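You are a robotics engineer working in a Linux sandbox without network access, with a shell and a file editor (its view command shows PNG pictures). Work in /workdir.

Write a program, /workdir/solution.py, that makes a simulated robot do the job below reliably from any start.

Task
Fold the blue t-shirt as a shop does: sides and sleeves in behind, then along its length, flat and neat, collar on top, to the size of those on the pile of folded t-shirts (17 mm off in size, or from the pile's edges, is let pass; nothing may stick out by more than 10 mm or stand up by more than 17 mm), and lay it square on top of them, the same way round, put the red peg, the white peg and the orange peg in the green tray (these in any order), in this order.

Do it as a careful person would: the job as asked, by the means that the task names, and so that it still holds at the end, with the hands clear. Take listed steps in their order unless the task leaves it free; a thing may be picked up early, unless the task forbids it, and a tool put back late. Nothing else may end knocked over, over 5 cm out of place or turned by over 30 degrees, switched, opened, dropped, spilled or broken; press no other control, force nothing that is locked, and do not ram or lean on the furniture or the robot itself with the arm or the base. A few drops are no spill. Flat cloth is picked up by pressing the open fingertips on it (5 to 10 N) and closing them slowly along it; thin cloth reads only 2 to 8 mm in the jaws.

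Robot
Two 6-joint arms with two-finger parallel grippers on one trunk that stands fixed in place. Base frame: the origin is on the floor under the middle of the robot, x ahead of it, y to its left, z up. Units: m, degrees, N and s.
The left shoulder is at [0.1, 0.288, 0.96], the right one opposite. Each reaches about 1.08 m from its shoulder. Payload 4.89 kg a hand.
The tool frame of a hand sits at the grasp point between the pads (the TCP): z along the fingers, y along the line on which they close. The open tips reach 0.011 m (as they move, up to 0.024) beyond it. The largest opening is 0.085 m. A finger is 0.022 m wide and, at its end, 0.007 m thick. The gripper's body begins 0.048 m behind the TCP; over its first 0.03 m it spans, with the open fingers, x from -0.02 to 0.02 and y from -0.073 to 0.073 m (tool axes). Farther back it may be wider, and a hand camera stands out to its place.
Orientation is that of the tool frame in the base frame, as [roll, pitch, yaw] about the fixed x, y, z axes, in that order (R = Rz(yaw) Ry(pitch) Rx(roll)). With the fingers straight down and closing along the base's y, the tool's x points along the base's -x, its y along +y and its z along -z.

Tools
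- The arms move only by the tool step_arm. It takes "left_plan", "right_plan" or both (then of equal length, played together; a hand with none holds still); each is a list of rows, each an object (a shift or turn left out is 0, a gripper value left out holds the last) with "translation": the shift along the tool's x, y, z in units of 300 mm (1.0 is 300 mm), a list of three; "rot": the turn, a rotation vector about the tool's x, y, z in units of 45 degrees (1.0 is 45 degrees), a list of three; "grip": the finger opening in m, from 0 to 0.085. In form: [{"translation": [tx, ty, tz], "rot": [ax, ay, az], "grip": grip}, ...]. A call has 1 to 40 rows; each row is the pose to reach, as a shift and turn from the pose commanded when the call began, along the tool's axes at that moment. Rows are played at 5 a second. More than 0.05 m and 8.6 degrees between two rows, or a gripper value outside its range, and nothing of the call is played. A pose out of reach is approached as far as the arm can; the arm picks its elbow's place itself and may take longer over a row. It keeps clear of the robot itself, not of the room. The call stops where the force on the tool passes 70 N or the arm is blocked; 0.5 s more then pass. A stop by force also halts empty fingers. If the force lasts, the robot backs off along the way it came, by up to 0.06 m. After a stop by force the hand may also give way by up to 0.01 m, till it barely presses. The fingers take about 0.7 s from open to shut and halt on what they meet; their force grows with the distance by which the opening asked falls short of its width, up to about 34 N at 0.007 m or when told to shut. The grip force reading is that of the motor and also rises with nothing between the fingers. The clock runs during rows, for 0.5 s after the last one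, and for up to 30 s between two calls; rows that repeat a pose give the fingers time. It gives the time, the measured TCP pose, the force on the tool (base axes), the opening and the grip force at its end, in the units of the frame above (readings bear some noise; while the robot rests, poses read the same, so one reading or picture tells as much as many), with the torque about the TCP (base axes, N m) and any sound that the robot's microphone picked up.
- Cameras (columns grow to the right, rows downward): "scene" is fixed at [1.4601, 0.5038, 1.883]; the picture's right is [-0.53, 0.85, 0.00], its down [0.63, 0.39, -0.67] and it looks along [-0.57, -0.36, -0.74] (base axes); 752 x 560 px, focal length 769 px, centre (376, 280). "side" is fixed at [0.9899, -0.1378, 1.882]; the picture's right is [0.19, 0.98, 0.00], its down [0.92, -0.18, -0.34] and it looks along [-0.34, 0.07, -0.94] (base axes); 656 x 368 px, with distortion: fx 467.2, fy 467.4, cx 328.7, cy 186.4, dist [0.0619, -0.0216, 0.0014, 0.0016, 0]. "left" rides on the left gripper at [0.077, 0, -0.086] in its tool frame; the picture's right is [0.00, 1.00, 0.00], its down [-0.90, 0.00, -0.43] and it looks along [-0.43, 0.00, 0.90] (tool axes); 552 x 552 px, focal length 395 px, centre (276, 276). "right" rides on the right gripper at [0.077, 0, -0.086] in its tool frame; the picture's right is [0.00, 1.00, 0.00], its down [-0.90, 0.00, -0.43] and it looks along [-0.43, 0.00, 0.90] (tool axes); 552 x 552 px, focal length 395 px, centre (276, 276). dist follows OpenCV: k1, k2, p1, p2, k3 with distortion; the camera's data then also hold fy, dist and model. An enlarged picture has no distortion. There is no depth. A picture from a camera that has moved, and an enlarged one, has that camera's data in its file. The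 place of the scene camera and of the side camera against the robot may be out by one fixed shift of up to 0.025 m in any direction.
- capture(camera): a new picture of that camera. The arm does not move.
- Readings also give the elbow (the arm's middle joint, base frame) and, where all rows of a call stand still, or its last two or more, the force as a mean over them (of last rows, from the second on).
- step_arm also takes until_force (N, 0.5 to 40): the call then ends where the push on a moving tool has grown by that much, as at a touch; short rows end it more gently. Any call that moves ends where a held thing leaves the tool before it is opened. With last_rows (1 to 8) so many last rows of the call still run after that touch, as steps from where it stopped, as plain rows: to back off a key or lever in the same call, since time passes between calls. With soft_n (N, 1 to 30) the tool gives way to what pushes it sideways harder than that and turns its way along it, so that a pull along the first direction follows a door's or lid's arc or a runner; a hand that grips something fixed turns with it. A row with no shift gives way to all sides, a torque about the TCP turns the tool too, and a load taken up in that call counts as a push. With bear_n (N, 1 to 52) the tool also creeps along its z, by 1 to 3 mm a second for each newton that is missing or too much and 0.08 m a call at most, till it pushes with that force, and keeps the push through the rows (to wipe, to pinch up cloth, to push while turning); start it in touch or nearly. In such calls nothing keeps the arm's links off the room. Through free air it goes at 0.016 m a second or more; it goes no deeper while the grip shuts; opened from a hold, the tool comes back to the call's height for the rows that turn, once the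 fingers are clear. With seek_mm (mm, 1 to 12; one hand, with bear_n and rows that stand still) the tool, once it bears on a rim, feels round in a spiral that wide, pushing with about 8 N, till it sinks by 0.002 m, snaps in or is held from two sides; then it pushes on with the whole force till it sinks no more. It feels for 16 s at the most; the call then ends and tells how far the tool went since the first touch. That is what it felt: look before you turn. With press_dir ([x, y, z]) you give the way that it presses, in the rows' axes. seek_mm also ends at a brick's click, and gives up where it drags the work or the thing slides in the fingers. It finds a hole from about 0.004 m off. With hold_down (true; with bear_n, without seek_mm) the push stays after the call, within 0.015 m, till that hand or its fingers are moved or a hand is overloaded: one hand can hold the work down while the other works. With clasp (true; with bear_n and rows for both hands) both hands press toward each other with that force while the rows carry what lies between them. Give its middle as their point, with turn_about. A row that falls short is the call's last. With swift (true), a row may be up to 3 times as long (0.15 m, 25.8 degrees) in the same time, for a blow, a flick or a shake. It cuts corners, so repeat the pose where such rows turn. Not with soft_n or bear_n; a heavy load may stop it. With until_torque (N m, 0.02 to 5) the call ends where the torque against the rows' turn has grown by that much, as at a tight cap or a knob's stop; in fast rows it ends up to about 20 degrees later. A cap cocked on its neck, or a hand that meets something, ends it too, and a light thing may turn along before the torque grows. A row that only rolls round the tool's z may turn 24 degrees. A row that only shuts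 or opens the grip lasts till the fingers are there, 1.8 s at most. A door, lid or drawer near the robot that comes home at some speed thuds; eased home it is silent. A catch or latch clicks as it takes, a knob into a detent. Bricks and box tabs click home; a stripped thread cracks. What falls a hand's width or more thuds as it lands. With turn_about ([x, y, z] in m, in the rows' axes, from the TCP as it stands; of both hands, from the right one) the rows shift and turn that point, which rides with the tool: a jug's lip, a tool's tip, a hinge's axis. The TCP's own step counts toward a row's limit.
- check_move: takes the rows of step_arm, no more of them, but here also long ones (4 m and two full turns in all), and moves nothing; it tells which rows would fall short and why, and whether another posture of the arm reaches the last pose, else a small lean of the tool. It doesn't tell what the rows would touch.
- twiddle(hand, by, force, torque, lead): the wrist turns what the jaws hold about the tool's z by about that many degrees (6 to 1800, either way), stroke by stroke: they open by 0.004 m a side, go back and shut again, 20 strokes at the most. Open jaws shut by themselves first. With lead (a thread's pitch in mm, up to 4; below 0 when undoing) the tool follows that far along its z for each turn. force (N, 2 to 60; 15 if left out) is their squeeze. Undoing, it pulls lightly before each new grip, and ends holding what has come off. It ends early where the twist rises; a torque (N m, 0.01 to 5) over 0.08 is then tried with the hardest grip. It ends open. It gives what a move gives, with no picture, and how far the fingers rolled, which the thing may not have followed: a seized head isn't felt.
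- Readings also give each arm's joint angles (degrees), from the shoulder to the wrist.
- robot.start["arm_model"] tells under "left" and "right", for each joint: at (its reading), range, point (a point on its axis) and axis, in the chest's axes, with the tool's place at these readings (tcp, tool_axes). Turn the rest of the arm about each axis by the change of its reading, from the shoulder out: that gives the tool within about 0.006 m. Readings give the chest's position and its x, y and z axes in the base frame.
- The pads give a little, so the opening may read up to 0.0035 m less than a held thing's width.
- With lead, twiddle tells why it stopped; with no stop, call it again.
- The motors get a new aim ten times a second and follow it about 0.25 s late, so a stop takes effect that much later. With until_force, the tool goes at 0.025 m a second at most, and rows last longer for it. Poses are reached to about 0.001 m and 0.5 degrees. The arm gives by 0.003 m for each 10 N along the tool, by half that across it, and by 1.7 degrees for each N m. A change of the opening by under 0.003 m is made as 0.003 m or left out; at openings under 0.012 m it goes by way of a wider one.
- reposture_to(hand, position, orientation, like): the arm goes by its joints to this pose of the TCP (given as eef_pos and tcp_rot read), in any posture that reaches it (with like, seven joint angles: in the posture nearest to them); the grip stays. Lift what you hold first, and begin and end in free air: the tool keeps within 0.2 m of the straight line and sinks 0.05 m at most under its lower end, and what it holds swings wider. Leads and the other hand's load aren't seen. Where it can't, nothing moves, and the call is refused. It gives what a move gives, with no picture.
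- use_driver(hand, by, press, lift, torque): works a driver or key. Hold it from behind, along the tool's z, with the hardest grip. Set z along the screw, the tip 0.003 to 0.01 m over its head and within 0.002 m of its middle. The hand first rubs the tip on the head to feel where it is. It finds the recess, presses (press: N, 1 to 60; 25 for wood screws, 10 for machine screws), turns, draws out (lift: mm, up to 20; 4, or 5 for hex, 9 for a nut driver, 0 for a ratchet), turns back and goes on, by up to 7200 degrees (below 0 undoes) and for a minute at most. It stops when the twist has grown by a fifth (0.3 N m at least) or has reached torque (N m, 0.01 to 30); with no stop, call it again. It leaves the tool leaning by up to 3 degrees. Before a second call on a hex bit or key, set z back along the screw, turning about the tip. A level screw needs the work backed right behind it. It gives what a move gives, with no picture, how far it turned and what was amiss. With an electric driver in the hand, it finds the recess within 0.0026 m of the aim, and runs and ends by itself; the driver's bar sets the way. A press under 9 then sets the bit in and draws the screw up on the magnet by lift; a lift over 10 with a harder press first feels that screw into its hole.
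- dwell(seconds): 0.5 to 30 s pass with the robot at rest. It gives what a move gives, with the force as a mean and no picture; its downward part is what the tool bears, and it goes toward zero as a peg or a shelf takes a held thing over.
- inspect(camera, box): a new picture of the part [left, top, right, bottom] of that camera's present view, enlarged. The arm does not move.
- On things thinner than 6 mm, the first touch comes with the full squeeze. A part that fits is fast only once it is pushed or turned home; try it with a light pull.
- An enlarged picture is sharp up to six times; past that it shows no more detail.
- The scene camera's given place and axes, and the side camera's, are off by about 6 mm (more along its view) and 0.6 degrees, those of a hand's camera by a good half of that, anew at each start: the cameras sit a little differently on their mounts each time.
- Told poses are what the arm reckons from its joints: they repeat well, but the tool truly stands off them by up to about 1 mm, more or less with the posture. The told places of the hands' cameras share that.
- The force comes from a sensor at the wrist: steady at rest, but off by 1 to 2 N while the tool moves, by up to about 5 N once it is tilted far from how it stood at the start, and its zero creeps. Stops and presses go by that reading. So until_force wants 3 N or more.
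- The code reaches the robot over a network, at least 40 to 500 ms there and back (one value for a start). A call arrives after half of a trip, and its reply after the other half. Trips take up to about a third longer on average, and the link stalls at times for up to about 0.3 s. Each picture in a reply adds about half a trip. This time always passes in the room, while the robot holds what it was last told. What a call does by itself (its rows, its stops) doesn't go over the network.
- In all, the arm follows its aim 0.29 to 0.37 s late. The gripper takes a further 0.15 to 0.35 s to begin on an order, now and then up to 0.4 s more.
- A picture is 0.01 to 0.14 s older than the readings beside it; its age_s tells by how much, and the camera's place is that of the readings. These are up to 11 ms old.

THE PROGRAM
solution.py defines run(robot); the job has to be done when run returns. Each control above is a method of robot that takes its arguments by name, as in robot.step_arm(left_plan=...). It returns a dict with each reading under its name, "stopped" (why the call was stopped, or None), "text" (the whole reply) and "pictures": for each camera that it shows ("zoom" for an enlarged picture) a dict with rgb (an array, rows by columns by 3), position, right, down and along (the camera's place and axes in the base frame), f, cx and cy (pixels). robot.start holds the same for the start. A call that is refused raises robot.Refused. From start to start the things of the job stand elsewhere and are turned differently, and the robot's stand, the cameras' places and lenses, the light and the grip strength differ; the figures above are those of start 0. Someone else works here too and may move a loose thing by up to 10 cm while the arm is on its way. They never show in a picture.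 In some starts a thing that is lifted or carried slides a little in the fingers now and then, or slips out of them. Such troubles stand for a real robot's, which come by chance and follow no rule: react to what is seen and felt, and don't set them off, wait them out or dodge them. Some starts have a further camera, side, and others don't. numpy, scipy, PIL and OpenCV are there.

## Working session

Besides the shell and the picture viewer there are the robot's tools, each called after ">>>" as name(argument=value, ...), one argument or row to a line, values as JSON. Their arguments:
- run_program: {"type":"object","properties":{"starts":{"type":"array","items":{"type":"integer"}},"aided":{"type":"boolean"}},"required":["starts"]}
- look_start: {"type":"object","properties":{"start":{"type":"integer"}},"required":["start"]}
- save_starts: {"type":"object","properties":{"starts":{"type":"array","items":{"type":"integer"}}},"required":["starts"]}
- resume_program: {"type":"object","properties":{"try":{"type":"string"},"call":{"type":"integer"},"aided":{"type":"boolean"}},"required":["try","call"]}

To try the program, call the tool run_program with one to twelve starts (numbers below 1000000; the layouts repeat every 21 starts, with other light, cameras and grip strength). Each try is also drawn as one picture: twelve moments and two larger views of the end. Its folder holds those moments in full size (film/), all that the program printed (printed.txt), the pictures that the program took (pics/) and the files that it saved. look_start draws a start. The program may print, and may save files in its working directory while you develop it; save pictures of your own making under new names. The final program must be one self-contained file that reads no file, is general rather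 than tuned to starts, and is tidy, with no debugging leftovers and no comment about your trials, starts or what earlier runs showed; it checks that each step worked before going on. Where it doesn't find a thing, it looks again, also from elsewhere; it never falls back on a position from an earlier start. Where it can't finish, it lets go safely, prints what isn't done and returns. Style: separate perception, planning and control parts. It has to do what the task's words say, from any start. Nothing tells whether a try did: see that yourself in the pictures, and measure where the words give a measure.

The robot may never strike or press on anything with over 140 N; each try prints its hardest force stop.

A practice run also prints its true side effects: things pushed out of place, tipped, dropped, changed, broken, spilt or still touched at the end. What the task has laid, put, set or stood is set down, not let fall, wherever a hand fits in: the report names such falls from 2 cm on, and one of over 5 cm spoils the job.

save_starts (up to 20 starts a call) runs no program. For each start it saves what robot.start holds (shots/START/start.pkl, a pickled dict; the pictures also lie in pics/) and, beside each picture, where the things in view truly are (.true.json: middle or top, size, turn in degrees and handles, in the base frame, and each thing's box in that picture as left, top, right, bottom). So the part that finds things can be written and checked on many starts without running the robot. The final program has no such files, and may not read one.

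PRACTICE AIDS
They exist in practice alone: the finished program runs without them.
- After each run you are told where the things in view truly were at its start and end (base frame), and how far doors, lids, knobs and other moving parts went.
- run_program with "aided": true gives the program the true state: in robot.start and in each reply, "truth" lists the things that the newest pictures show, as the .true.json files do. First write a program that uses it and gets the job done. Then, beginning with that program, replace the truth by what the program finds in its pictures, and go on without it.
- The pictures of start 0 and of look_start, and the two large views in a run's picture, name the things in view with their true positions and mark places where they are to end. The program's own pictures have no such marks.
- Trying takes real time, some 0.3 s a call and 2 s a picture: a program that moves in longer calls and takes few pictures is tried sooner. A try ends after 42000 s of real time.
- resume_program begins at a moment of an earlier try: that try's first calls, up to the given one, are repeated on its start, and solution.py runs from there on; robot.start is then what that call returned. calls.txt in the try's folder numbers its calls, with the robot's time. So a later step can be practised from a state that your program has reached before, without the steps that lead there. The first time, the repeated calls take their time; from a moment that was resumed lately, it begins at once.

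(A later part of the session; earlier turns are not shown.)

```bash
cd /workdir && ls runs/030_start89 | grep -E "^(v3[0-9][0-9]|v4[0-2][0-9]|z3|z4).*png"; sed -n 305,425p runs/030_start89/log.txt | cut -c1-220; cat dev/mont.py
```

```text
v310_st.png
v312_st.png
v318_st.png
v320_st.png
v326_st.png
v328_st.png
v334_st.png
v336_st.png
v342_st.png
v344_st.png
v346_pile.png
v348_obl.png
v351_the_pile.png
v356_the_pile.png
v361_the_pile.png
v366_the_pile.png
v371_the_pile.png
v376_the_pile.png
v381_the_pile.png
v386_the_pile.png
v394_the_pile.png
v401_the_pile.png
v404_the_basket.png
v412_the_basket.png
v415_the_tray.png
v417_the_red_peg.png
v426_the_tray.png
v428_the_red_peg.png
z308_on.png
#252 t486+2.5 9r R4038 | l [0.712 0.108 0.785] [88 12 -1] F[0.6 0.  0. ] w0.0252 | r [ 0.646 -0.167  0.784] [-93  12  -1] F[-1.3  1.  -0.8] w0.0256  
#253 t488+2.4 8r R4039 | r [ 0.758 -0.093  1.071] [ 0 -9  2] F[ 0.   0.2 -0.8] w0.0852  
#254 PIC right strip
   folded [ 0.727 -0.077] 86.1 [0.188 0.422] out 0.0064 sides [0.092 0.1   0.097 0.097 0.094 0.092 0.094] [-0.097 -0.094 -0.094 -0.092 -0.094 -0.094 -0.094]
#255 t492+3.0 10r R4042 | l [ 0.643 -0.24   0.805] [-4 24 -1] F[ 0.1 -0.4  0.7] w0.0452 | r [ 0.786 -0.251  0.799] [-4  0  0] F[-0.3 -0.2 -0.1] w0.0452  
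#256 t494+2.9 3r R4052 | l [ 0.643 -0.24   0.75 ] [-4 24 -1] F[-0.2 -0.3  3.7] w0.0456 | r [ 0.785 -0.25   0.746] [-4  0  0] F[-1.8  0.1  5.9] w0.0456  
#257 t496+1.5 1r R4063 | l [ 0.643 -0.241  0.749] [-4 24 -1] F[ 0.3  0.1 10. ] w0.046 | r [ 0.786 -0.249  0.745] [-4  0  1] F[-2.8  2.3 13.6] w0.0472  
#258 t497+0.8 1r R4070 | r [ 0.786 -0.249  0.745] [-4  0  1] F[-2.   1.2 10.6] w0.0468  
#259 t499+2.7 1r R4096 | l [ 0.644 -0.24   0.751] [-4 24 -2] F[ 0.5  1.4 14.1] w0.0056 | r [ 0.787 -0.249  0.748] [-4  1  0] F[-1.4  1.6 15.2] w0.0072  
#260 t504+4.9 21r R4148 | l [0.667 0.115 0.768] [ -4  36 -37] F[0.4 0.5 1.2] w0.0048 | r [0.81  0.105 0.768] [ -4  12 -17] F[-2.   0.4  2.3] w0.0052  
#261 t506+1.2 3r R4162 | l [0.667 0.115 0.771] [ -4  36 -37] F[0.5 0.8 0.9] w0.0248 | r [0.81  0.105 0.77 ] [ -4  12 -17] F[-1.3  0.4  0.3] w0.0252  
#262 t508+2.5 9r R4187 | l [0.67  0.185 0.798] [ -4  38 -13] F[0.1 0.2 0.9] w0.0248 | r [0.815 0.175 0.792] [-4 15 -3] F[-1.5  0.4 -1.4] w0.0252  
#263 t512+3.6 10r R4201 | l [0.773 0.029 0.997] [ 0 -9 -2] F[ 0.2  0.4 -0.5] w0.0852  
#264 PIC left front
   folded [0.74  0.089] 277.0 [0.187 0.225] out 0.0067 sides [0.094 0.099 0.096 0.093 0.094 0.094 0.095] [-0.093 -0.095 -0.092 -0.094 -0.091 -0.092 -0.092]
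#265 t514+2.3 3r R4203 | l [0.741 0.089 0.781] [-22   0   0] F[0.1 0.  0.4] w0.0852  
#266 t517+2.7 4r R4219 | l [0.741 0.088 0.74 ] [-22   0   0] F[0.2 0.  2.5] w0.0852 stopped in row 4 (left hand): the force on the tool changed by as much as was asked; the commanded pose now li 
#267 t518+1.3 3r R4234 | l [0.715 0.065 0.738] [-29   0   0] F[1.8 0.  2.9] w0.0861  
#268 t519+1.2 3r R4243 | l [0.714 0.064 0.788] [-29   0   0] F[ 0.4  0.1 -0.3] w0.0852  
#269 t521+2.2 3r R4244 | l [0.767 0.064 0.995] [  0 -12   0] F[ 0.  -0.1 -0.4] w0.0852  
#270 PIC left packet
   folded [0.719 0.07 ] 271.4 [0.189 0.225] out 0.006 sides [0.094 0.099 0.096 0.094 0.094 0.095 0.096] [-0.094 -0.096 -0.092 -0.094 -0.093 -0.094 -0.093]
#271 t522+1.0 1r R4246 | l [0.752 0.021 1.001] [  0 -12   0] F[ 0.1  0.2 -0.9] w0.0852  
#272 PIC left st
#273 t524+2.0 2r R4247 | l [0.752 0.119 1.   ] [  0 -12   0] F[-0.1 -0.6 -0.3] w0.0852  
#274 PIC left st
   relief [0.005 0.017 0.026 0.029 0.03 ]
   pat [0.072 0.023]
#275 t529+4.3 3r R4252 | l [0.791 0.05  0.799] [0 0 0] F[ 0.1 -0.3  0.2] w0.0204  
#276 t530+1.3 3r R4259 | l [0.792 0.05  0.754] [0 0 0] F[-1.5 -0.2 10.8] w0.0204  
#277 t532+2.2 8r R4282 | l [0.791 0.05  0.755] [0 0 0] F[-0.2 -0.2  9.2] w0.02  
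#278 t533+1.3 3r R4291 | l [0.791 0.05  0.8  ] [0 0 0] F[ 0.1 -0.4 -0.3] w0.0204  
#279 t536+2.7 3r R4293 | l [0.752 0.021 1.   ] [  0 -12   0] F[-0.2 -0.2 -0.3] w0.0852  
#280 PIC left st
#281 t538+2.0 2r R4294 | l [0.751 0.12  1.   ] [  0 -12   0] F[-0.6  0.1 -0.1] w0.0852  
#282 PIC left st
   relief [0.01  0.022 0.028 0.031 0.032]
#283 t542+4.3 6r R4299 | r [ 0.915 -0.588  1.02 ] [ 0  5 -4] F[-1.3 -0.1 -0.7] w0.0852  
#284 PIC right the_pile
   found pile [ 0.937 -0.605] 168.7
#285 t545+2.3 5r R4301 | r [ 0.936 -0.604  0.81 ] [-63   0   0] F[-0.7  0.2  0. ] w0.0852  
#286 t547+2.4 4r R4302 | r [ 0.936 -0.604  0.772] [-63   0   0] F[-0.3  0.  -0.6] w0.0852 stopped in row 3 (right hand): the force on the tool changed by as much as was asked; the commanded pose now l 
#287 t556+8.7 40r R4315 | r [ 0.73  -0.193  0.765] [40  1  0] F[ 8.7  1.4 14.8] w0.0864  
#288 t557+1.2 3r R4316 | r [ 0.725 -0.193  0.806] [40  0  0] F[ 0.1 -0.3 -0.7] w0.0852  
#289 t559+1.7 4r R4318 | r [ 0.779 -0.192  1.018] [  0 -12   0] F[ 0.   0.3 -0.2] w0.0852  
#290 PIC right the_pile
   found pile [ 0.741 -0.196] 269.9
#291 t561+2.3 3r R4320 | r [ 0.74  -0.196  0.813] [17  0  0] F[-0.4 -0.4 -0.3] w0.0852  
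#292 t564+2.7 4r R4322 | r [ 0.741 -0.196  0.772] [17  0  0] F[0. 0. 0.] w0.0852 stopped in row 4 (right hand): the force on the tool changed by as much as was asked; the commanded pose now l 
#293 t565+1.0 2r R4323 | r [ 0.728 -0.192  0.766] [19  1  0] F[ 6.5 -0.1 10. ] w0.0855  
#294 t566+1.3 3r R4325 | r [ 0.725 -0.193  0.81 ] [19  0  0] F[-0.9 -0.2 -1.1] w0.0852  
#295 t567+1.3 3r R4326 | r [ 0.778 -0.192  1.02 ] [  0 -12   0] F[ 1.  -0.3  0.9] w0.0852  
#296 PIC right the_pile
   found pile [ 0.733 -0.195] 271.0
#297 t570+3.2 7r R4328 | l [0.772 0.072 0.997] [  0 -12   0] F[-0.4 -0.5 -0.4] w0.0852  
#298 PIC left packet
   folded [0.719 0.07 ] 270.9 [0.19  0.223] out 0.0065 sides [0.096 0.099 0.096 0.094 0.094 0.095 0.096] [-0.095 -0.096 -0.093 -0.095 -0.093 -0.094 -0.094]
#299 t574+3.3 8r R4331 | l [ 0.651 -0.03   0.808] [ 1 24  0] F[-0.4 -0.3  0.6] w0.0504 | r [ 0.791 -0.029  0.804] [1 0 0] F[-0.7  0.3  0. ] w0.0501  
#300 t578+3.7 3r R4352 | l [ 0.651 -0.031  0.752] [ 1 24  0] F[ 0.  -0.3  2.6] w0.0504 | r [ 0.791 -0.028  0.749] [1 0 0] F[-0.4 -0.6  3.4] w0.0504  
#301 t578+0.9 1r R4363 | l [ 0.651 -0.03   0.75 ] [ 1 24  1] F[-0.4 -0.2  8.2] w0.0512 | r [ 0.792 -0.027  0.747] [1 0 1] F[-1.5  1.7  8.4] w0.0516  
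#302 t581+2.4 1r R4406 | l [ 0.651 -0.03   0.753] [ 1 24  1] F[-0.2  2.5 14.3] w0.0081 | r [ 0.792 -0.028  0.751] [1 0 0] F[-0.3  0.1 15.8] w0.0081  
#303 t586+5.2 22r R4491 | l [ 0.666 -0.286  0.812] [ 1 27 16] F[-0.5 -0.3  1.3] w0.0072 | r [ 0.805 -0.285  0.814] [ 1  0 30] F[-0.5  0.  -1.7] w0.0068  
#304 t588+2.1 3r R4511 | l [ 0.666 -0.286  0.815] [ 1 27 16] F[-0.4 -0.7  1. ] w0.0252 | r [ 0.805 -0.285  0.816] [ 1  0 30] F[-0.3  0.2 -1.9] w0.0248  
#305 t590+2.3 7r R4527 | l [ 0.665 -0.336  0.842] [ 1 28  4] F[-0.3 -0.1  0.9] w0.0252 | r [ 0.806 -0.336  0.84 ] [1 0 9] F[-1.4  0.3 -0.7] w0.0248  
#306 t594+3.2 11r R4530  
#308 ZOOM on None
   PILE []
#309 t596+1.9 5r R4532 | r [ 0.765 -0.242  1.043] [  0 -12  -1] F[0.4 0.3 0.3] w0.0852  
#310 PIC right st
#311 t598+2.0 2r R4534 | r [ 0.766 -0.144  1.043] [  0 -12   0] F[0.4 0.3 0.6] w0.0852  
#312 PIC right st
   relief [0.015 0.024 0.033 0.039 0.039]
   pat [ 0.075 -0.005]
#313 t601+3.4 3r R4538 | r [ 0.808 -0.189  0.843] [0 0 0] F[-0.7  0.1  0. ] w0.02  
#314 t602+1.3 3r R4546 | r [ 0.809 -0.189  0.797] [0 0 0] F[-2.6  0.   9.2] w0.0204  
#315 t604+2.2 8r R4582 | r [ 0.809 -0.189  0.797] [0 0 0] F[-2.6  0.5 10.2] w0.0204  
#316 t606+1.3 3r R4595 | r [ 0.809 -0.189  0.842] [0 0 0] F[-0.2 -0.4 -0.8] w0.02  
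#317 t608+1.8 3r R4597 | r [ 0.767 -0.245  1.042] [  0 -12   0] F[-0.4  0.4  0. ] w0.0852  
#318 PIC right st
#319 t609+1.4 2r R4598 | r [ 0.767 -0.144  1.042] [  0 -12   0] F[ 0.5 -0.4  0.4] w0.0852  
#320 PIC right st
   relief [0.014 0.023 0.032 0.038 0.059]
   pat [-0.065 -0.031]
#321 t612+3.5 3r R4602 | r [ 0.667 -0.164  0.842] [0 0 0] F[-0.7 -0.6  0.1] w0.0196  
#322 t614+1.3 3r R4611 | r [ 0.667 -0.164  0.795] [0 0 0] F[-0.5 -0.4  5.1] w0.0196  
#323 t616+2.2 8r R4641 | r [ 0.667 -0.164  0.794] [0 0 0] F[-1.7  0.9  9.4] w0.02  
#324 t617+1.3 3r R4652 | r [ 0.667 -0.164  0.839] [0 0 0] F[-0.2 -0.3 -0.8] w0.0196  
#325 t619+1.8 3r R4653 | r [ 0.766 -0.245  1.043] [  0 -12   0] F[0.5 0.3 0.6] w0.0852  
#326 PIC right st
#327 t620+1.4 2r R4655 | r [ 0.767 -0.144  1.042] [  0 -12   0] F[ 0.  -0.4  0.9] w0.0852  
#328 PIC right st
   relief [0.013 0.022 0.03  0.039 0.039]
   pat [0.006 0.012]
#329 t623+2.9 3r R4659 | r [ 0.739 -0.208  0.842] [0 0 0] F[-0.8 -0.1 -0.1] w0.0196  
#330 t625+1.3 3r R4666 | r [ 0.739 -0.208  0.793] [0 0 0] F[-0.4  0.   1.3] w0.0196  
#331 t627+2.2 8r R4695 | r [ 0.739 -0.207  0.791] [0 0 0] F[-1.8 -0.3  9.5] w0.02  
#332 t628+1.3 3r R4705 | r [ 0.739 -0.207  0.836] [0 0 0] F[-0.6 -0.2 -0.4] w0.0196  
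#333 t630+1.4 3r R4706 | r [ 0.767 -0.246  1.043] [  0 -12   0] F[0.5 0.4 0.2] w0.0848  
#334 PIC right st
#335 t632+2.0 2r R4708 | r [ 0.767 -0.146  1.043] [  0 -12   0] F[ 0.2  0.4 -0.1] w0.0848  
#336 PIC right st
   relief [0.016 0.023 0.033 0.041 0.058]
   pat [0.003 0.033]
#337 t636+4.3 3r R4712 | r [ 0.736 -0.227  0.842] [0 0 0] F[-0.7  0.1 -0.4] w0.0196  
#338 t637+1.2 3r R4718 | r [ 0.737 -0.227  0.793] [0 0 0] F[-0.3 -0.3  1.7] w0.0196  
#339 t639+2.3 8r R4753 | r [ 0.737 -0.228  0.79 ] [0 0 0] F[-2.5 -0.5  9.4] w0.02  
#340 t640+1.2 3r R4763 | r [ 0.737 -0.228  0.835] [0 0 0] F[ 0.  -0.3 -0.4] w0.0196  
#341 t642+1.9 3r R4765 | r [ 0.767 -0.245  1.042] [  0 -12   0] F[-0.1  0.4  0. ] w0.0852  
#342 PIC right st
#343 t644+1.3 2r R4766 | r [ 0.766 -0.144  1.042] [  0 -12   0] F[0.2 0.1 0.6] w0.0852  
#344 PIC right st
   relief [0.015 0.022 0.03  0.038 0.038]
#345 t646+2.4 1r R4769 | r [ 0.786 -0.195  1.038] [  0 -12   0] F[-0.4  0.   1. ] w0.0852  
#346 PIC right pile
   folded [ 0.74  -0.201] 271.3 [0.192 0.224] out 0.0103 sides [0.106 0.107 0.104 0.096 0.095 0.095 0.095] [-0.098 -0.1   -0.097 -0.095 -0.093 -0.091 -0.092]
   off [0.006 0.006] 0.24265998659564048 0.009228432822891555 0.0
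#347 t648+2.1 4r R4771 | r [ 0.606 -0.237  0.934] [18 47 16] F[-2.8  0.3 -3.5] w0.0852  
#348 PIC right obl
#349 t651+2.5 4r R4774  
#350 t653+2.7 6r R4776 | r [ 0.787 -0.195  1.032] [  0 -12   0] F[ 0.1 -0.1 -0.5] w0.0852  
#351 PIC right the_pile
#!/usr/bin/env python3
"""mont.py out cols size files..."""
import sys,cv2,numpy as np,os
out,cols,size=sys.argv[1],int(sys.argv[2]),int(sys.argv[3]); ims=[]
for f in sys.argv[4:]:
    im=cv2.imread(f)
    if im is None: continue
    s=size/im.shape[1] if im.shape[1]>im.shape[0] else 0.8*size/im.shape[0]; im=cv2.resize(im,None,fx=s,fy=s,interpolation=cv2.INTER_AREA if s<1 else cv2.INTER_CUBIC)
    p=f.split('/'); lab=(p[-3][-10:]+' ' if len(p)>2 and p[-2] in('pics','film') else p[-2][-10:]+' ' if len(p)>1 else '')+p[-1][:-4]
    cv2.putText(im,lab,(3,14),0,0.45,(0,0,0),3);cv2.putText(im,lab,(3,14),0,0.45,(0,255,255),1)
    ims.append(im)
H=max(i.shape[0] for i in ims);W=max(i.shape[1] for i in ims)
ims=[cv2.copyMakeBorder(i,0,H-i.shape[0],0,W-i.shape[1],0) for i in ims]
while len(ims)%cols: ims.append(np.zeros_like(ims[0]))
cv2.imwrite(out,np.vstack([np.hstack(ims[r:r+cols]) for r in range(0,len(ims),cols)]))
```

```bash
cd /workdir && for s in 84 85 86 87 88 89 91 92 93 94 95; do echo "== $s"; grep -E "relief|   pat|   off" runs/030_start$s/log.txt | cut -c1-120; done
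```

```text
== 84
   relief [0.025 0.03  0.035 0.041 0.041]
   pat [0.059 0.088]
   relief [0.023 0.028 0.031 0.037 0.037]
   relief [0.014 0.019 0.022 0.024 0.024]
   off [0.001 0.002] 0.13310497416188127 0.006422643717332602 0.0
== 85
   relief [0.016 0.024 0.032 0.036 0.042]
   pat [0.059 0.073]
   relief [0.019 0.026 0.033 0.035 0.035]
   relief [0.01  0.016 0.023 0.027 0.027]
   off [-0.005  0.005] 0.7500997712991193 0.009550050163684973 0.0
== 86
   relief [0.021 0.028 0.034 0.036 0.038]
   relief [0.012 0.017 0.022 0.025 0.026]
   off [ 0.001 -0.005] 1.3532317536470373 0.008276641345197774 0.0
== 87
   relief [0.017 0.023 0.03  0.039 0.04 ]
   pat [0.064 0.08 ]
   relief [0.015 0.02  0.026 0.032 0.033]
   pat [-0.077  0.082]
   relief [0.015 0.02  0.025 0.028 0.029]
   relief [0.009 0.015 0.02  0.023 0.055]
   off [-0.002  0.006] 1.18546367377445 0.01198177937163869 0.0
== 88
   relief [0.021 0.028 0.033 0.038 0.039]
   relief [0.021 0.027 0.033 0.037 0.038]
   off [0.002 0.006] -1.193952981565758 0.012313551408703424 0.0
== 89
   relief [0.005 0.017 0.026 0.029 0.03 ]
   pat [0.072 0.023]
   relief [0.01  0.022 0.028 0.031 0.032]
   relief [0.015 0.024 0.033 0.039 0.039]
   pat [ 0.075 -0.005]
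   relief [0.014 0.023 0.032 0.038 0.059]
   pat [-0.065 -0.031]
   relief [0.013 0.022 0.03  0.039 0.039]
   pat [0.006 0.012]
   relief [0.016 0.023 0.033 0.041 0.058]
   pat [0.003 0.033]
   relief [0.015 0.022 0.03  0.038 0.038]
   off [0.006 0.006] 0.24265998659564048 0.009228432822891555 0.0
== 91
   relief [0.021 0.028 0.034 0.038 0.038]
   relief [0.018 0.024 0.031 0.055 0.059]
   pat [ 0.074 -0.07 ]
   relief [0.015 0.021 0.029 0.032 0.057]
   off [-0.006  0.004] 1.4561478973474777 0.01440654601564087 0.0011219630729608354
== 92
   relief [0.016 0.023 0.03  0.034 0.035]
   pat [-0.063  0.086]
   relief [0.017 0.023 0.03  0.034 0.035]
   pat [-0.04  -0.022]
   relief [0.015 0.021 0.026 0.031 0.032]
   relief [0.02  0.025 0.029 0.031 0.032]
   off [0.007 0.003] 0.6540700872491811 0.009203292293087098 0.0
== 93
   relief [0.022 0.028 0.033 0.04  0.041]
   pat [0.062 0.076]
   relief [0.023 0.028 0.032 0.035 0.035]
   relief [0.019 0.023 0.028 0.033 0.042]
   off [-0.005 -0.005] -0.8161215118122982 0.011625393621647634 0.0
== 94
   relief [0.015 0.021 0.025 0.03  0.03 ]
   relief [0.021 0.028 0.032 0.034 0.036]
   off [-0.003  0.003] 1.717976111763221 0.008348180125162225 0.0017516521530217127
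== 95
   relief [0.026 0.034 0.046 0.05  0.05 ]
   pat [0.067 0.053]
   relief [0.026 0.033 0.042 0.046 0.046]
   pat [ 0.06  -0.022]
   relief [0.026 0.034 0.042 0.044 0.044]
   relief [0.019 0.027 0.034 0.057 0.058]
   pat [0.073 0.077]
   relief [0.019 0.026 0.032 0.034 0.05 ]
   off [-0.004  0.007] 0.04182117785052242 0.011008715229425536 0.0
```

```bash
cd /workdir && ls runs/030_start89 | grep -E "^(v2[5-9][0-9]).*png"; python dev/mont.py /tmp/m.png 3 552 runs/030_start89/v254_strip.png runs/030_start89/v264_front.png runs/030_start89/v298_packet.png runs/030_start89/z308_on.png runs/030_start89/v346_pile.png runs/030_start89/v348_obl.png
```

```text
v254_strip.png
v264_front.png
v270_packet.png
v272_st.png
v274_st.png
v280_st.png
v282_st.png
v284_the_pile.png
v290_the_pile.png
v296_the_pile.png
v298_packet.png
```

View /tmp/m.png

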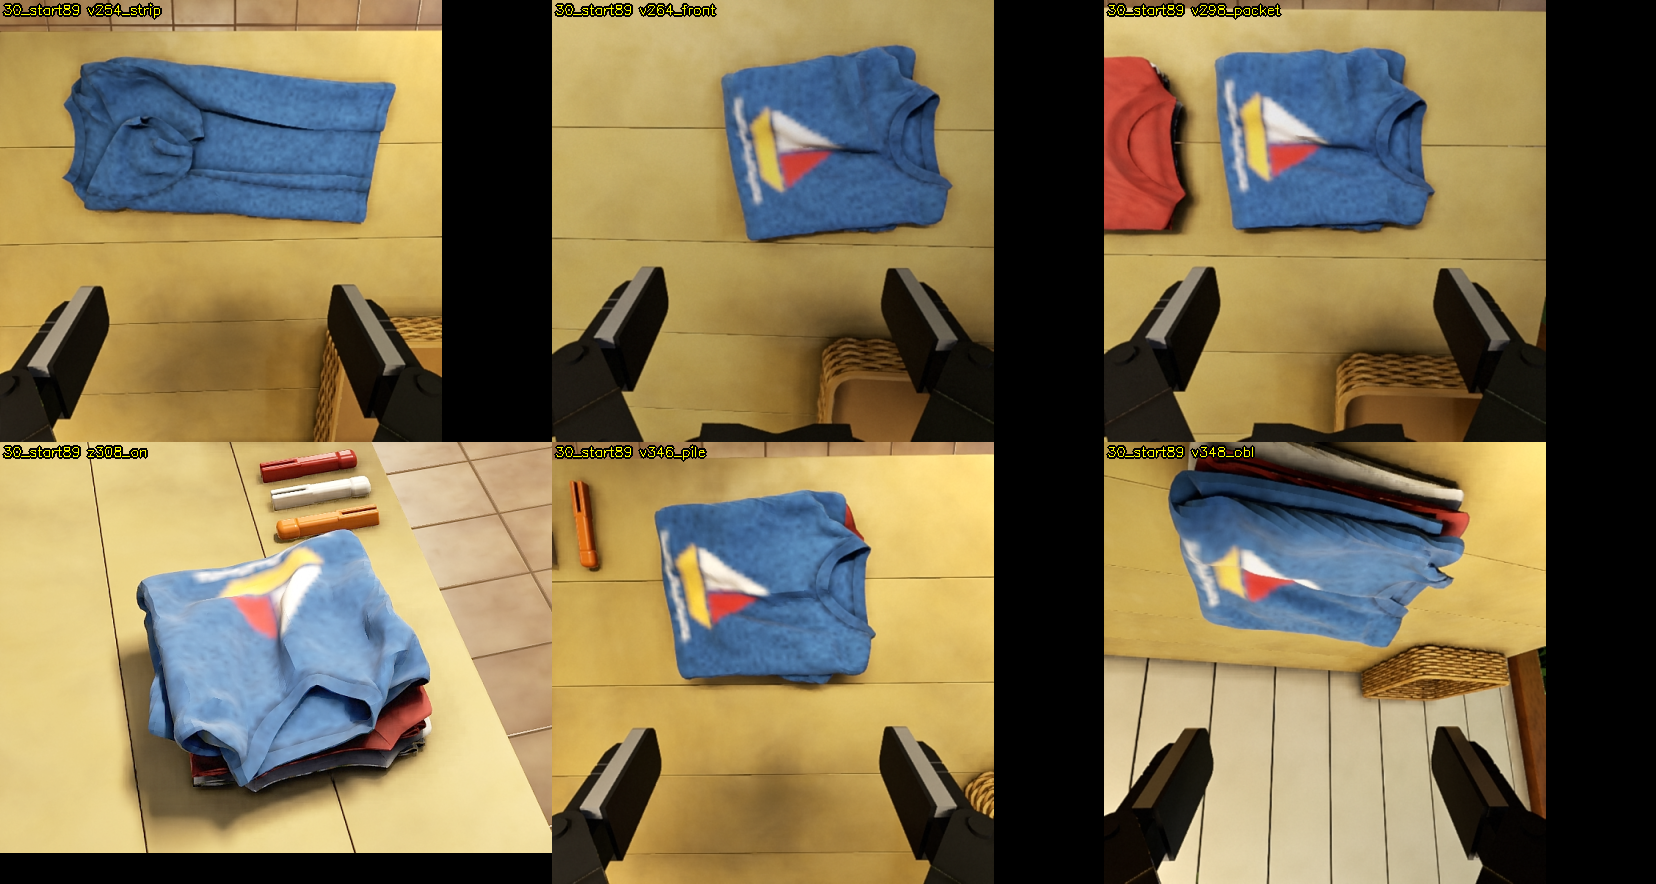

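```bash
cd /workdir && cat src/b_see.py
```

```text
# ---------------------------------------------------------------------------
# Perception: pictures and outlines
# ---------------------------------------------------------------------------

WOOD_TINT = np.array([0.22, -0.65])


class View:
    """A hand camera's picture with its place in the base frame."""

    def __init__(self, picture, gains=1.0):
        self.rgb = np.clip(picture["rgb"] * gains, 0, 255).astype(np.uint8)
        self.place = np.array(picture["position"])
        self.axes = np.array([picture["right"], picture["down"], picture["along"]])
        self.focal = picture["f"]
        self.centre = np.array([picture["cx"], picture["cy"]])

    def project(self, points):
        local = (np.asarray(points) - self.place) @ self.axes.T
        return self.centre + self.focal * local[..., :2] / np.maximum(local[..., 2:], 1e-6)

    def pixels(self):
        return np.dstack(np.indices(self.rgb.shape[:2])[::-1])

    def rays(self, pixels):
        flat = (np.asarray(pixels, float) - self.centre) / self.focal
        return np.concatenate([flat, np.ones_like(flat[..., :1])], -1) @ self.axes

    def on_plane(self, pixels, z):
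        rays = self.rays(pixels)
        return (self.place + rays * (z - self.place[2]) / rays[..., 2:])[..., :2]

    def clear(self):
        """The pixels that the open fingers leave free."""
        across, down = np.moveaxis((self.pixels() - self.centre) / self.focal, -1, 0)
        return ~((np.abs(across) > 0.3) & (down > 0.12)) & (down < 0.66)


class Plan:
    """Views redrawn from above on a level plane; rows run along x, columns along y."""

    def __init__(self, views, centre, z, half=0.36, step=0.002):
        self.z, self.step = z, step
        self.corner = np.asarray(centre[:2]) - half
        shape = tuple((2 * np.ones(2) * half / step).astype(int))
        self.xy = self.corner + step * np.moveaxis(np.indices(shape), 0, -1)
        self.rgb, nearest = np.zeros(shape + (3,), np.uint8), np.full(shape, np.inf)
        for view in views:
            pixels = view.project(np.dstack([self.xy, np.full(shape, z)])).clip(-9, 9999).astype(np.float32)
            seen = cv2.remap(view.clear().astype(np.uint8), pixels, None, cv2.INTER_NEAREST) > 0
            distance = np.where(seen, np.linalg.norm(self.xy - view.place[:2], axis=-1), np.inf)
            better = distance < nearest
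            self.rgb[better] = cv2.remap(view.rgb, pixels, None, cv2.INTER_LINEAR,
                                         borderMode=cv2.BORDER_REPLICATE)[better]
            nearest[better] = distance[better]
        self.seen = np.isfinite(nearest)

    def sample(self, layer, points):
        cells = (np.asarray(points) - self.corner) / self.step
        return ndimage.map_coordinates(layer.astype(np.float32), np.moveaxis(cells, -1, 0), order=1, mode="nearest")

    def distance(self, mask):
        """Signed distance from the mask's outline, positive outside."""
        outside, inside = ndimage.distance_transform_edt(~mask), ndimage.distance_transform_edt(mask)
        return self.step * np.where(mask, 0.5 - inside, outside - 0.5)

    def area(self, mask):
        return mask.sum() * self.step ** 2

    def tidied(self, mask, operation, radius):
        width = 2 * max(1, round(radius / self.step)) + 1
        disc = cv2.getStructuringElement(cv2.MORPH_ELLIPSE, (width, width))
        return cv2.morphologyEx(mask.astype(np.uint8), operation, disc) > 0


def channels(rgb):
    return np.moveaxis(cv2.GaussianBlur(rgb, (0, 0), 0.7).astype(np.float32), -1, 0)


def tints(rgb):
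    """Redness and blueness against green, measured from those of wood, and the brightness; all logarithms."""
    red, green, blue = np.log(channels(rgb) + 2)
    return red - green - WOOD_TINT[0], blue - green - WOOD_TINT[1], green


def white_balance(pictures):
    """The gains that give the table top its usual tint in the pictures of one camera."""
    samples = np.vstack([np.dstack(tints(picture["rgb"])[:2])[::4, ::4].reshape(-1, 2) for picture in pictures])
    cast = np.zeros(2)
    for width in (0.2, 0.15, 0.12, 0.1, 0.08, 0.08, 0.08):
        weights = np.exp(-np.sum(((samples - cast) / width) ** 2, axis=1)) + 1e-12
        cast = weights @ samples / weights.sum()
    return np.exp([-cast[0], 0, -cast[1]])


def largest(mask):
    labels, count = ndimage.label(mask)
    if count == 0:
        return mask
    return labels == 1 + np.argmax(np.bincount(labels.ravel())[1:])


def is_blue(rgb):
    red, green, blue = channels(rgb)
    return (blue > 1.25 * red + 4) & (blue > 1.03 * green + 2)


def colour_mask(plan, colour):
    """Orange is told from wood by its hue, which a sheen does not change."""
    redness, blueness, light = tints(plan.rgb)
    wood = plan.seen & (np.hypot(redness, blueness) < 0.15)
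    light = light - np.median(light[wood] if wood.any() else light)
    red, green, blue = channels(plan.rgb)
    hue, strong = (green - blue) / np.maximum(red - blue, 1), red - blue > 0.4 * red + 4
    clipped = red > 0.96 * red.max()
    return plan.seen & {
        "wood": (np.abs(redness) < 0.15) & (redness + blueness < 0.14) & (blueness > -0.4) & (light > -1.2),
        "red": (redness > 0.55) & (blueness > -0.3),
        "orange": strong & (hue > 0.23) & (hue < np.where(clipped, 0.6, 0.48)) & (light > -1),
        "green": (redness < -0.3) & (blueness < 0.5),
        "white": (blueness > 0.3) & (np.abs(redness + 0.18) < 0.2) & (light > -0.1)}[colour]


class Frame:
    """Axes on the table: an origin, the heading of `down`, and the side to which `across` points."""

    def __init__(self, origin, angle, side=1):
        self.origin, self.angle, self.side = np.asarray(origin[:2], float), angle, side
        self.down, self.across = unit(angle), side * unit(angle + 90)

    def place(self, points):
        return self.origin + np.asarray(points) @ np.array([self.across, self.down])

    def local(self, points):
        return (np.asarray(points) - self.origin) @ np.array([self.across, self.down]).T


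class Box(Frame):
    """A rectangle lying level: its middle, the heading of its length, and [width, length]."""

    def __init__(self, centre, angle, size):
        super().__init__(centre, angle)
        self.size = np.asarray(size, float)

    @classmethod
    def around(cls, points):
        centre, size, angle = cv2.minAreaRect(np.float32(points) * 1000)
        angle += 90 * (size[1] > size[0])
        return cls(np.array(centre) / 1000, wrap(angle, 180), np.sort(size) / 1000)

    def moved(self, centre, angle=None):
        return Box(centre, self.angle if angle is None else angle, self.size)

    def corners(self):
        return self.place(np.array([[1, -1], [1, 1], [-1, 1], [-1, -1]]) * self.size / 2)

    def gap(self, points):
        """How far points lie outside; negative inside."""
        beyond = np.abs(self.local(points)) - self.size / 2
        return np.linalg.norm(np.maximum(beyond, 0), axis=-1) + np.minimum(beyond.max(-1), 0)

    def low(self):
        return self.corners().min(0)

    def high(self):
        return self.corners().max(0)


def outline(corners, side=1, spacing=0.006):
    """Points along a line of corners, with their outward normals; side -1 mirrors them."""
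    points, normals = [], []
    for start, end in zip(np.array(corners[:-1]), np.array(corners[1:])):
        count = max(1, round(norm(end - start) / spacing))
        along = (end - start) / norm(end - start)
        points += [start + (end - start) * (k + 0.5) / count for k in range(count)]
        normals += [(along[1], -along[0])] * count
    return np.hstack([points, normals]) * [side, 1, side, 1]


def mirrored(half):
    return np.vstack([outline(half), outline(half, -1)])


def match_outline(plan, layer, model, side, angles, margin):
    """The frame in which the layer is most raised just inside the model outline, and by how much."""
    nearest_seen = ndimage.distance_transform_edt(~plan.seen, return_distances=False, return_indices=True)
    coarse = cv2.GaussianBlur(layer.astype(np.float32)[tuple(nearest_seen)], (0, 0), margin / 2 / plan.step)[::2, ::2]
    step, middle = 2 * plan.step, model[:, :2].mean(0)
    radius = int((np.linalg.norm(model[:, :2] - middle, axis=1).max() + margin) / step) + 2
    best = (None, -np.inf)
    for angle in angles:
        frame = Frame((0, 0), angle, side)
        kernel = np.zeros((2 * radius + 1,) * 2, np.float32)
        for sign in (1, -1):
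            cells = frame.place(model[:, :2] - middle - sign * margin * model[:, 2:]) / step
            np.add.at(kernel, tuple(np.round(cells).astype(int).T + radius), sign / len(model))
        score = cv2.filter2D(coarse, -1, kernel, borderType=cv2.BORDER_REPLICATE)
        cell = np.array(np.unravel_index(np.argmax(score), score.shape))
        if score.max() > best[1]:
            best = (Frame(plan.corner + step * cell - frame.place(middle), angle, side), score.max())
    return best


def fit_outline(plan, mask, model, side, angles):
    """The frame in which the model outline best follows the mask's, and the share of it that does."""
    frame, distance = match_outline(plan, mask, model, side, angles, 0.008)[0], plan.distance(mask)

    def adjusted(change):
        return Frame(frame.origin + change[:2], frame.angle + 300 * change[2], frame.side)

    def misses(change):
        return plan.sample(distance, adjusted(change - 1).place(model[:, :2]))

    change = optimize.least_squares(misses, np.ones(3), loss="cauchy", f_scale=0.004, x_scale=0.01, diff_step=5e-4).x
    return adjusted(change - 1), float(np.mean(np.abs(misses(change)) < 0.008))


# ---------------------------------------------------------------------------
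# Perception: the table and the rigid things on it
# ---------------------------------------------------------------------------

PEG_SIZE, PEG_HEIGHT = (0.019, 0.096), 0.016
TRAY_SIZE, TRAY_HEIGHT = (0.11, 0.15), 0.035
PILE_SIZE, PILE_HEIGHT = (0.189, 0.229), 0.042
BASKET_SIZE, BASKET_HEIGHT = (0.24, 0.29), 0.07


def find_table(plan):
    """The table top, whose edges run along x and y."""
    wood = colour_mask(plan, "wood") - 0.35 * plan.seen - 0.05
    spans = [slice(None), slice(None)]
    for axis in (1, 0, 1, 0):
        sums = np.r_[0, np.cumsum(np.moveaxis(wood, axis, 0)[:, spans[1 - axis]].sum(1))]
        end = np.argmax(sums - np.minimum.accumulate(sums))
        spans[axis] = slice(np.argmin(sums[:end + 1]), end)
    low, high = (plan.corner + plan.step * (np.array([getattr(span, end) for span in spans]) - 0.5)
                 for end in ("start", "stop"))
    return Box((low + high) / 2, 90, high - low)


def find_patch(plan, mask):
    """The middle of the mask's largest patch, or None if it is no more than a speck."""
    mask = largest(plan.tidied(plan.tidied(mask, cv2.MORPH_OPEN, 0.004), cv2.MORPH_CLOSE, 0.02))
    return plan.xy[mask].mean(0) if plan.area(mask) > 0.006 else None


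def find_box(plan, mask, size, slack):
    """The patch of the mask that is nearest to a rectangle of that size, and how far off it is in slacks."""
    labels, _ = ndimage.label(ndimage.binary_fill_holes(mask))
    best = (None, 1.0)
    for label in 1 + np.flatnonzero(np.bincount(labels.ravel())[1:] * plan.step ** 2 > 0.3 * np.prod(size)):
        box = Box.around(plan.xy[labels == label])
        miss = norm((box.size - size) / slack)
        if miss < best[1]:
            best = (box, miss)
    return best


def find_tray(plan, allowed):
    return find_box(plan, plan.tidied(colour_mask(plan, "green") & allowed, cv2.MORPH_CLOSE, 0.005), TRAY_SIZE, 0.04)


def find_peg(plan, allowed, colour):
    mask = plan.tidied(colour_mask(plan, colour) & allowed, cv2.MORPH_CLOSE, 0.004)
    return find_box(plan, plan.tidied(mask, cv2.MORPH_OPEN, 0.002), PEG_SIZE, np.array([0.016, 0.03]))


def find_pile(plan, allowed, angles=range(0, 360, 4)):
    """The bare pile; the box's `down` points away from the collar."""
    mask = ndimage.binary_fill_holes(largest(plan.tidied(colour_mask(plan, "red") & allowed, cv2.MORPH_CLOSE, 0.004)))
    if plan.area(mask) < 0.4 * np.prod(PILE_SIZE):
        return None, 1.0
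    half = [(0, 0.013), (0.052, 0), (0.089, 0.016), (0.089, 0.216), (0, 0.216)]
    frame, share = fit_outline(plan, mask, mirrored(half), 1, angles)
    box = Box(frame.place([0, 0.103]), frame.angle % 360, PILE_SIZE)
    return (box if share > 0.6 else None), 1 - share


def find_stack(plan, allowed, angle):
    """The pile with the blue t-shirt on it, turned about that way."""
    mask = plan.tidied((colour_mask(plan, "red") | is_blue(plan.rgb)) & allowed, cv2.MORPH_CLOSE, 0.004)
    mask = largest(plan.tidied(ndimage.binary_fill_holes(mask), cv2.MORPH_OPEN, 0.012))
    if plan.area(mask) < 0.5 * np.prod(PILE_SIZE):
        return None, 1.0
    box = Box.around(plan.xy[mask])
    miss = norm(box.size - PILE_SIZE) / 0.09
    return (Box(box.origin, angle + wrap(box.angle - angle, 90), PILE_SIZE) if miss < 1 else None), miss


def find_basket(plan, allowed, angles=range(-90, 90, 2)):
    """The basket, which is redder and rougher than the table."""
    redness, _, light = tints(plan.rgb)
    blur = 0.003 / plan.step
    roughness = ndimage.gaussian_filter(np.abs(light - ndimage.gaussian_filter(light, blur)), blur)
    wicker = (np.clip(redness, 0, 0.15) + np.clip(3 * roughness, 0, 0.15)) * allowed
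    width, length = BASKET_SIZE
    half = [(0, 0), (width / 2 - 0.015, 0), (width / 2, 0.015), (width / 2, length - 0.015),
            (width / 2 - 0.015, length), (0, length)]
    frame, contrast = match_outline(plan, wicker, mirrored(half), 1, angles, 0.006)
    return (Box(frame.place([0, length / 2]), frame.angle, BASKET_SIZE) if contrast > 0.07 else None), 1 - contrast


# ---------------------------------------------------------------------------
# Perception: the t-shirt
# ---------------------------------------------------------------------------

class Cut:
    """The outline of one half of the t-shirt as (across, down) from the middle of its top."""
    NECK = np.array([0.0, 0.015])
    COLLAR = np.array([0.055, 0.0])
    SHOULDER = np.array([0.132, 0.045])
    CUFF_TOP = np.array([0.245, 0.115])
    CUFF_LOW = np.array([0.19, 0.195])
    ARMPIT = np.array([0.155, 0.178])
    HEM = np.array([0.155, 0.42])
    HEM_MIDDLE = np.array([0.0, 0.42])
    HALF = [NECK, COLLAR, SHOULDER, CUFF_TOP, CUFF_LOW, ARMPIT, HEM, HEM_MIDDLE]


SPREAD = np.vstack([outline(Cut.HALF), outline(Cut.HALF[:2] + [(0.09, 0.02)], -1),
                    outline([(0.09, Cut.HEM[1]), Cut.HEM_MIDDLE], -1)])
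BOTTOM = outline([(Cut.HEM[0], 0.33), Cut.HEM, (-0.12, Cut.HEM[1])])


class Cloth:
    """The t-shirt as it lies in a plan."""

    def __init__(self, plan, allowed):
        self.plan, self.frame, self.model = plan, None, None
        self.blue = plan.tidied(is_blue(plan.rgb) & plan.seen & allowed, cv2.MORPH_OPEN, 0.002)
        self.mask = ndimage.binary_fill_holes(largest(self.blue))
        self.points = plan.xy[self.mask]
        self.whole = not (ndimage.binary_dilation(self.mask, iterations=3) & ~ndimage.binary_erosion(plan.seen)).any()

    def fit(self, model):
        """Fits the frame to a model of the far side; gives the share of the outline that the cloth follows."""
        fits = [fit_outline(self.plan, self.mask, model, side, angles_near(-90 * side, 69)) for side in (1, -1)]
        self.model, (self.frame, share) = model, max(fits, key=lambda fit: fit[1])
        log('   fit', self.frame.origin, round(self.frame.angle, 1), self.frame.side, round(share, 2))  #dev
        return share

    def fit_folded(self, angle):
        """Fits the frame, a box, to the folded t-shirt, which lies about that way."""
        box = Box.around(self.points)
        box.angle, half = angle + wrap(box.angle - angle, 90), box.size[1] / 2
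        for _ in range(2):
            self.frame = frame = box.moved(box.origin)
            downs = np.linspace(0.04 - half, half - 0.02, 7)
            sides = np.array([self.side(sign, downs) for sign in (1, -1)])
            top = np.mean([self.edge([across, 0], [0, -1], 0.02)[1] for across in (0.055, -0.055)])
            bottom = np.mean([self.edge([across, 0], [0, 1])[1] for across in (0.068, -0.068)])
            slope, half = np.polyfit(downs, sides.mean(0), 1)[0], (bottom - top) / 2
            first, second = np.median(sides, axis=1)
            box = Box(frame.place([(first + second) / 2, top + half]), frame.angle + np.degrees(slope),
                      [first - second, 2 * half])
        self.frame = box
        log('   folded', box.origin, round(box.angle, 1), box.size, 'out', round(self.overhang(), 4), 'sides', sides[0], sides[1])  #dev

    def overhang(self):
        """How far the cloth sticks out of the fitted box; the collar's points get a little more room."""
        box = self.frame
        return Box(box.place([0, -0.002]), box.angle, box.size + [0, 0.004]).gap(self.points).max()

    def uncovered(self):
        """How far the red t-shirt underneath shows beyond the fitted box."""
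        red = self.plan.tidied(colour_mask(self.plan, "red") | self.mask, cv2.MORPH_CLOSE, 0.003)
        red = largest(self.plan.tidied(red, cv2.MORPH_OPEN, 0.012)) & ~self.mask
        return self.frame.gap(self.plan.xy[red]).max(initial=0)

    def tip(self, direction):
        """The end of the cloth that reaches farthest that way, and the heading from it into the cloth."""
        reach = self.points @ direction
        distance = np.linalg.norm(self.points - self.points[np.argmax(reach)], axis=1)
        end = self.points[(reach > reach.max() - 0.004) & (distance < 0.015)].mean(0)
        near = self.points[np.linalg.norm(self.points - end, axis=1) < 0.035]
        return end, heading(near.mean(0) - end)

    def edge(self, through, direction, width=0.012):
        """Where a line leaves the cloth; all in the fitted frame."""
        direction = np.asarray(direction) / norm(direction)
        local = self.frame.local(self.points) - through
        band = local[np.abs(local @ [direction[1], -direction[0]]) < width] @ direction
        if len(band) < 20:
            raise Trouble("the t-shirt does not lie as expected")
        return through + direction * (np.sort(band)[-int(width / self.plan.step)] + self.plan.step / 2)

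    def side(self, sign, downs):
        """How far across the cloth's edge lies on that side, at each distance down."""
        return np.array([self.edge([0, down], [sign, 0])[0] for down in downs])

    def hem_corner(self):
        hem = self.edge([0.11, 0.3], [0, 1])[1]
        return np.array([self.side(1, [hem - 0.025])[0], hem])

    def corner_near(self, point, radius):
        """The sharpest corner of the cloth near a point, the way from it into the cloth, and its angle."""
        rim = self.plan.xy[self.mask & ~ndimage.binary_erosion(self.mask)]
        rim = rim[np.linalg.norm(rim - point, axis=1) < radius]
        if len(rim) == 0:
            return point, 0.0, 360.0
        around = np.linalg.norm(self.points - rim[:, None], axis=-1) < 0.035
        best = np.argmin(around.sum(1))
        share = self.plan.area(around[best]) / (np.pi * 0.035 ** 2)
        return rim[best], heading(self.points[around[best]].mean(0) - rim[best]), 360 * share

    def far_side(self):
        """The places at which to hold the far side: its shoulder and its hem corner; None if no side lies free.

        The frame is fitted to the whole side, or else to its bottom.
        """
        inner = self.plan.xy[self.plan.tidied(self.mask, cv2.MORPH_ERODE, 0.008)]
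        for model, least in ((SPREAD, 0.62), (BOTTOM, 0.92)):
            if self.fit(model) > least:
                distances = np.linalg.norm(inner - self.frame.place(Cut.SHOULDER + [-0.004, 0.014]), axis=1)
                shoulder = inner[np.argmin(distances)]
                corner, inward, angle = self.corner_near(self.frame.place(Cut.HEM), 0.12)
                log('   side', round(distances.min(), 3), round(angle), round(norm(corner - shoulder), 3))  #dev
                if distances.min() < 0.035 and angle < 130 and 0.3 < norm(corner - shoulder) < 0.41:
                    return [shoulder, corner + 0.016 * unit(inward)]
        return None

    def collar_side(self):
        return -1 if self.frame.down[1] > 0 else 1

    def is_open(self):
        """Whether the fitted side lies whole and away from the robot, with its hem corner in place."""
        covered = self.plan.sample(self.mask, [self.frame.place(Cut.HEM - 0.018)])[0] > 0.5
        return (self.model is SPREAD and self.frame.across[0] > 0.8 and covered
                and norm(self.hem_corner() - Cut.HEM) < 0.03)

    def print_points(self):
        inner = self.plan.tidied(self.mask, cv2.MORPH_ERODE, 0.01)
        light = self.plan.rgb.max(-1)
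        printed = inner & ~self.blue & (light > 0.7 * np.median(light[self.mask]))
        return self.plan.xy[self.plan.tidied(printed, cv2.MORPH_OPEN, 0.002)]

    def shows_print(self):
        return len(self.print_points()) * self.plan.step ** 2 > 0.0005

    def is_twisted(self):
        """Whether the print lies so far off the middle that the front must have slid round against the back."""
        if not (self.is_open() and self.shows_print()):
            return False
        across = self.frame.local(self.print_points())[:, 0]
        log('   print', np.mean(np.percentile(across, [1, 99])))  #dev
        return abs(np.mean(np.percentile(across, [1, 99]))) > 0.03


def angles_near(angle, spread=30):
    return np.arange(angle - spread, angle + spread + 1, 3)


def hanging_mask(view):
    """The t-shirt in a view from the side, where shade and light from the table may turn it grey."""
    red, green, blue = channels(cv2.GaussianBlur(view.rgb, (0, 0), 1.2))
    grey = (green < 0.5 * np.percentile(green, 75)) & (blue + 3 > 0.8 * np.maximum(red, green))
    sure = ndimage.binary_opening(is_blue(view.rgb) & view.clear(), iterations=2)
    likely = ndimage.binary_opening((sure | grey) & view.clear(), iterations=3)
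    seed = sure & largest(likely & ndimage.binary_dilation(sure, iterations=12))
    return ndimage.binary_fill_holes(ndimage.binary_dilation(seed, iterations=90, mask=likely))


def lowest_point(views):
    """The lowest tip of the hanging t-shirt and the level way from it into the cloth above; None if it is not seen.

    The lowest plane through both cameras that touches the cloth does so at the same point in both pictures.
    """
    masks = [hanging_mask(view) for view in views]
    if min(mask.sum() for mask in masks) < 500:
        return None
    base = views[1].place - views[0].place
    ahead = np.cross(base, [0, 0, 1])
    up = np.cross(ahead, base)
    sights = []
    for view, mask in zip(views, masks):
        rays = view.rays(view.pixels()[mask])
        sights.append(rays[np.argsort(rays @ up / np.abs(rays @ ahead))[:12]].mean(0))
    depths = np.linalg.lstsq(np.stack([sights[0], -sights[1]], 1), base, rcond=None)[0]
    first, second = (view.place + depth * sight for view, depth, sight in zip(views, depths, sights))
    if norm(first - second) > 0.012 or not 0.12 < depths.min() <= depths.max() < 0.55:
        return None
    tip, span = (first + second) / 2, np.arange(-0.04, 0.041, 0.002)
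    offsets = np.stack(np.meshgrid(span, span, [0.02]), -1).reshape(-1, 3)
    offsets = offsets[np.linalg.norm(offsets, axis=1) < 0.045]
    for view, mask in zip(views, masks):
        offsets = offsets[ndimage.map_coordinates(mask, view.project(tip + offsets).T[::-1], order=0)]
    return tip, offsets[:, :2].sum(0) / max(len(offsets), 1)


def relief(views, box, z):
    """Places inside a box, and how high the cloth lies there above z, by matching its grain in two views."""
    heights, costs = np.arange(-0.005, 0.06, 0.001), []
    for height in heights:
        grains = []
        for view in views:
            plan = Plan([view], box.origin, z + height, 0.15, 0.001)
            light = np.log(plan.rgb.sum(-1, dtype=np.float32) + 10)
            grain = cv2.GaussianBlur(light, (0, 0), 0.8) - cv2.GaussianBlur(light, (0, 0), 4)
            grains.append(grain / np.sqrt(cv2.GaussianBlur(grain ** 2, (0, 0), 5) + 1e-5))
        costs.append(cv2.GaussianBlur((grains[0] - grains[1]) ** 2, (0, 0), 5)[::3, ::3])
    places = plan.xy[::3, ::3]
    inside = box.gap(places) < -0.012
    return places[inside], ndimage.median_filter(heights[np.argmin(costs, 0)], 5)[inside]
```

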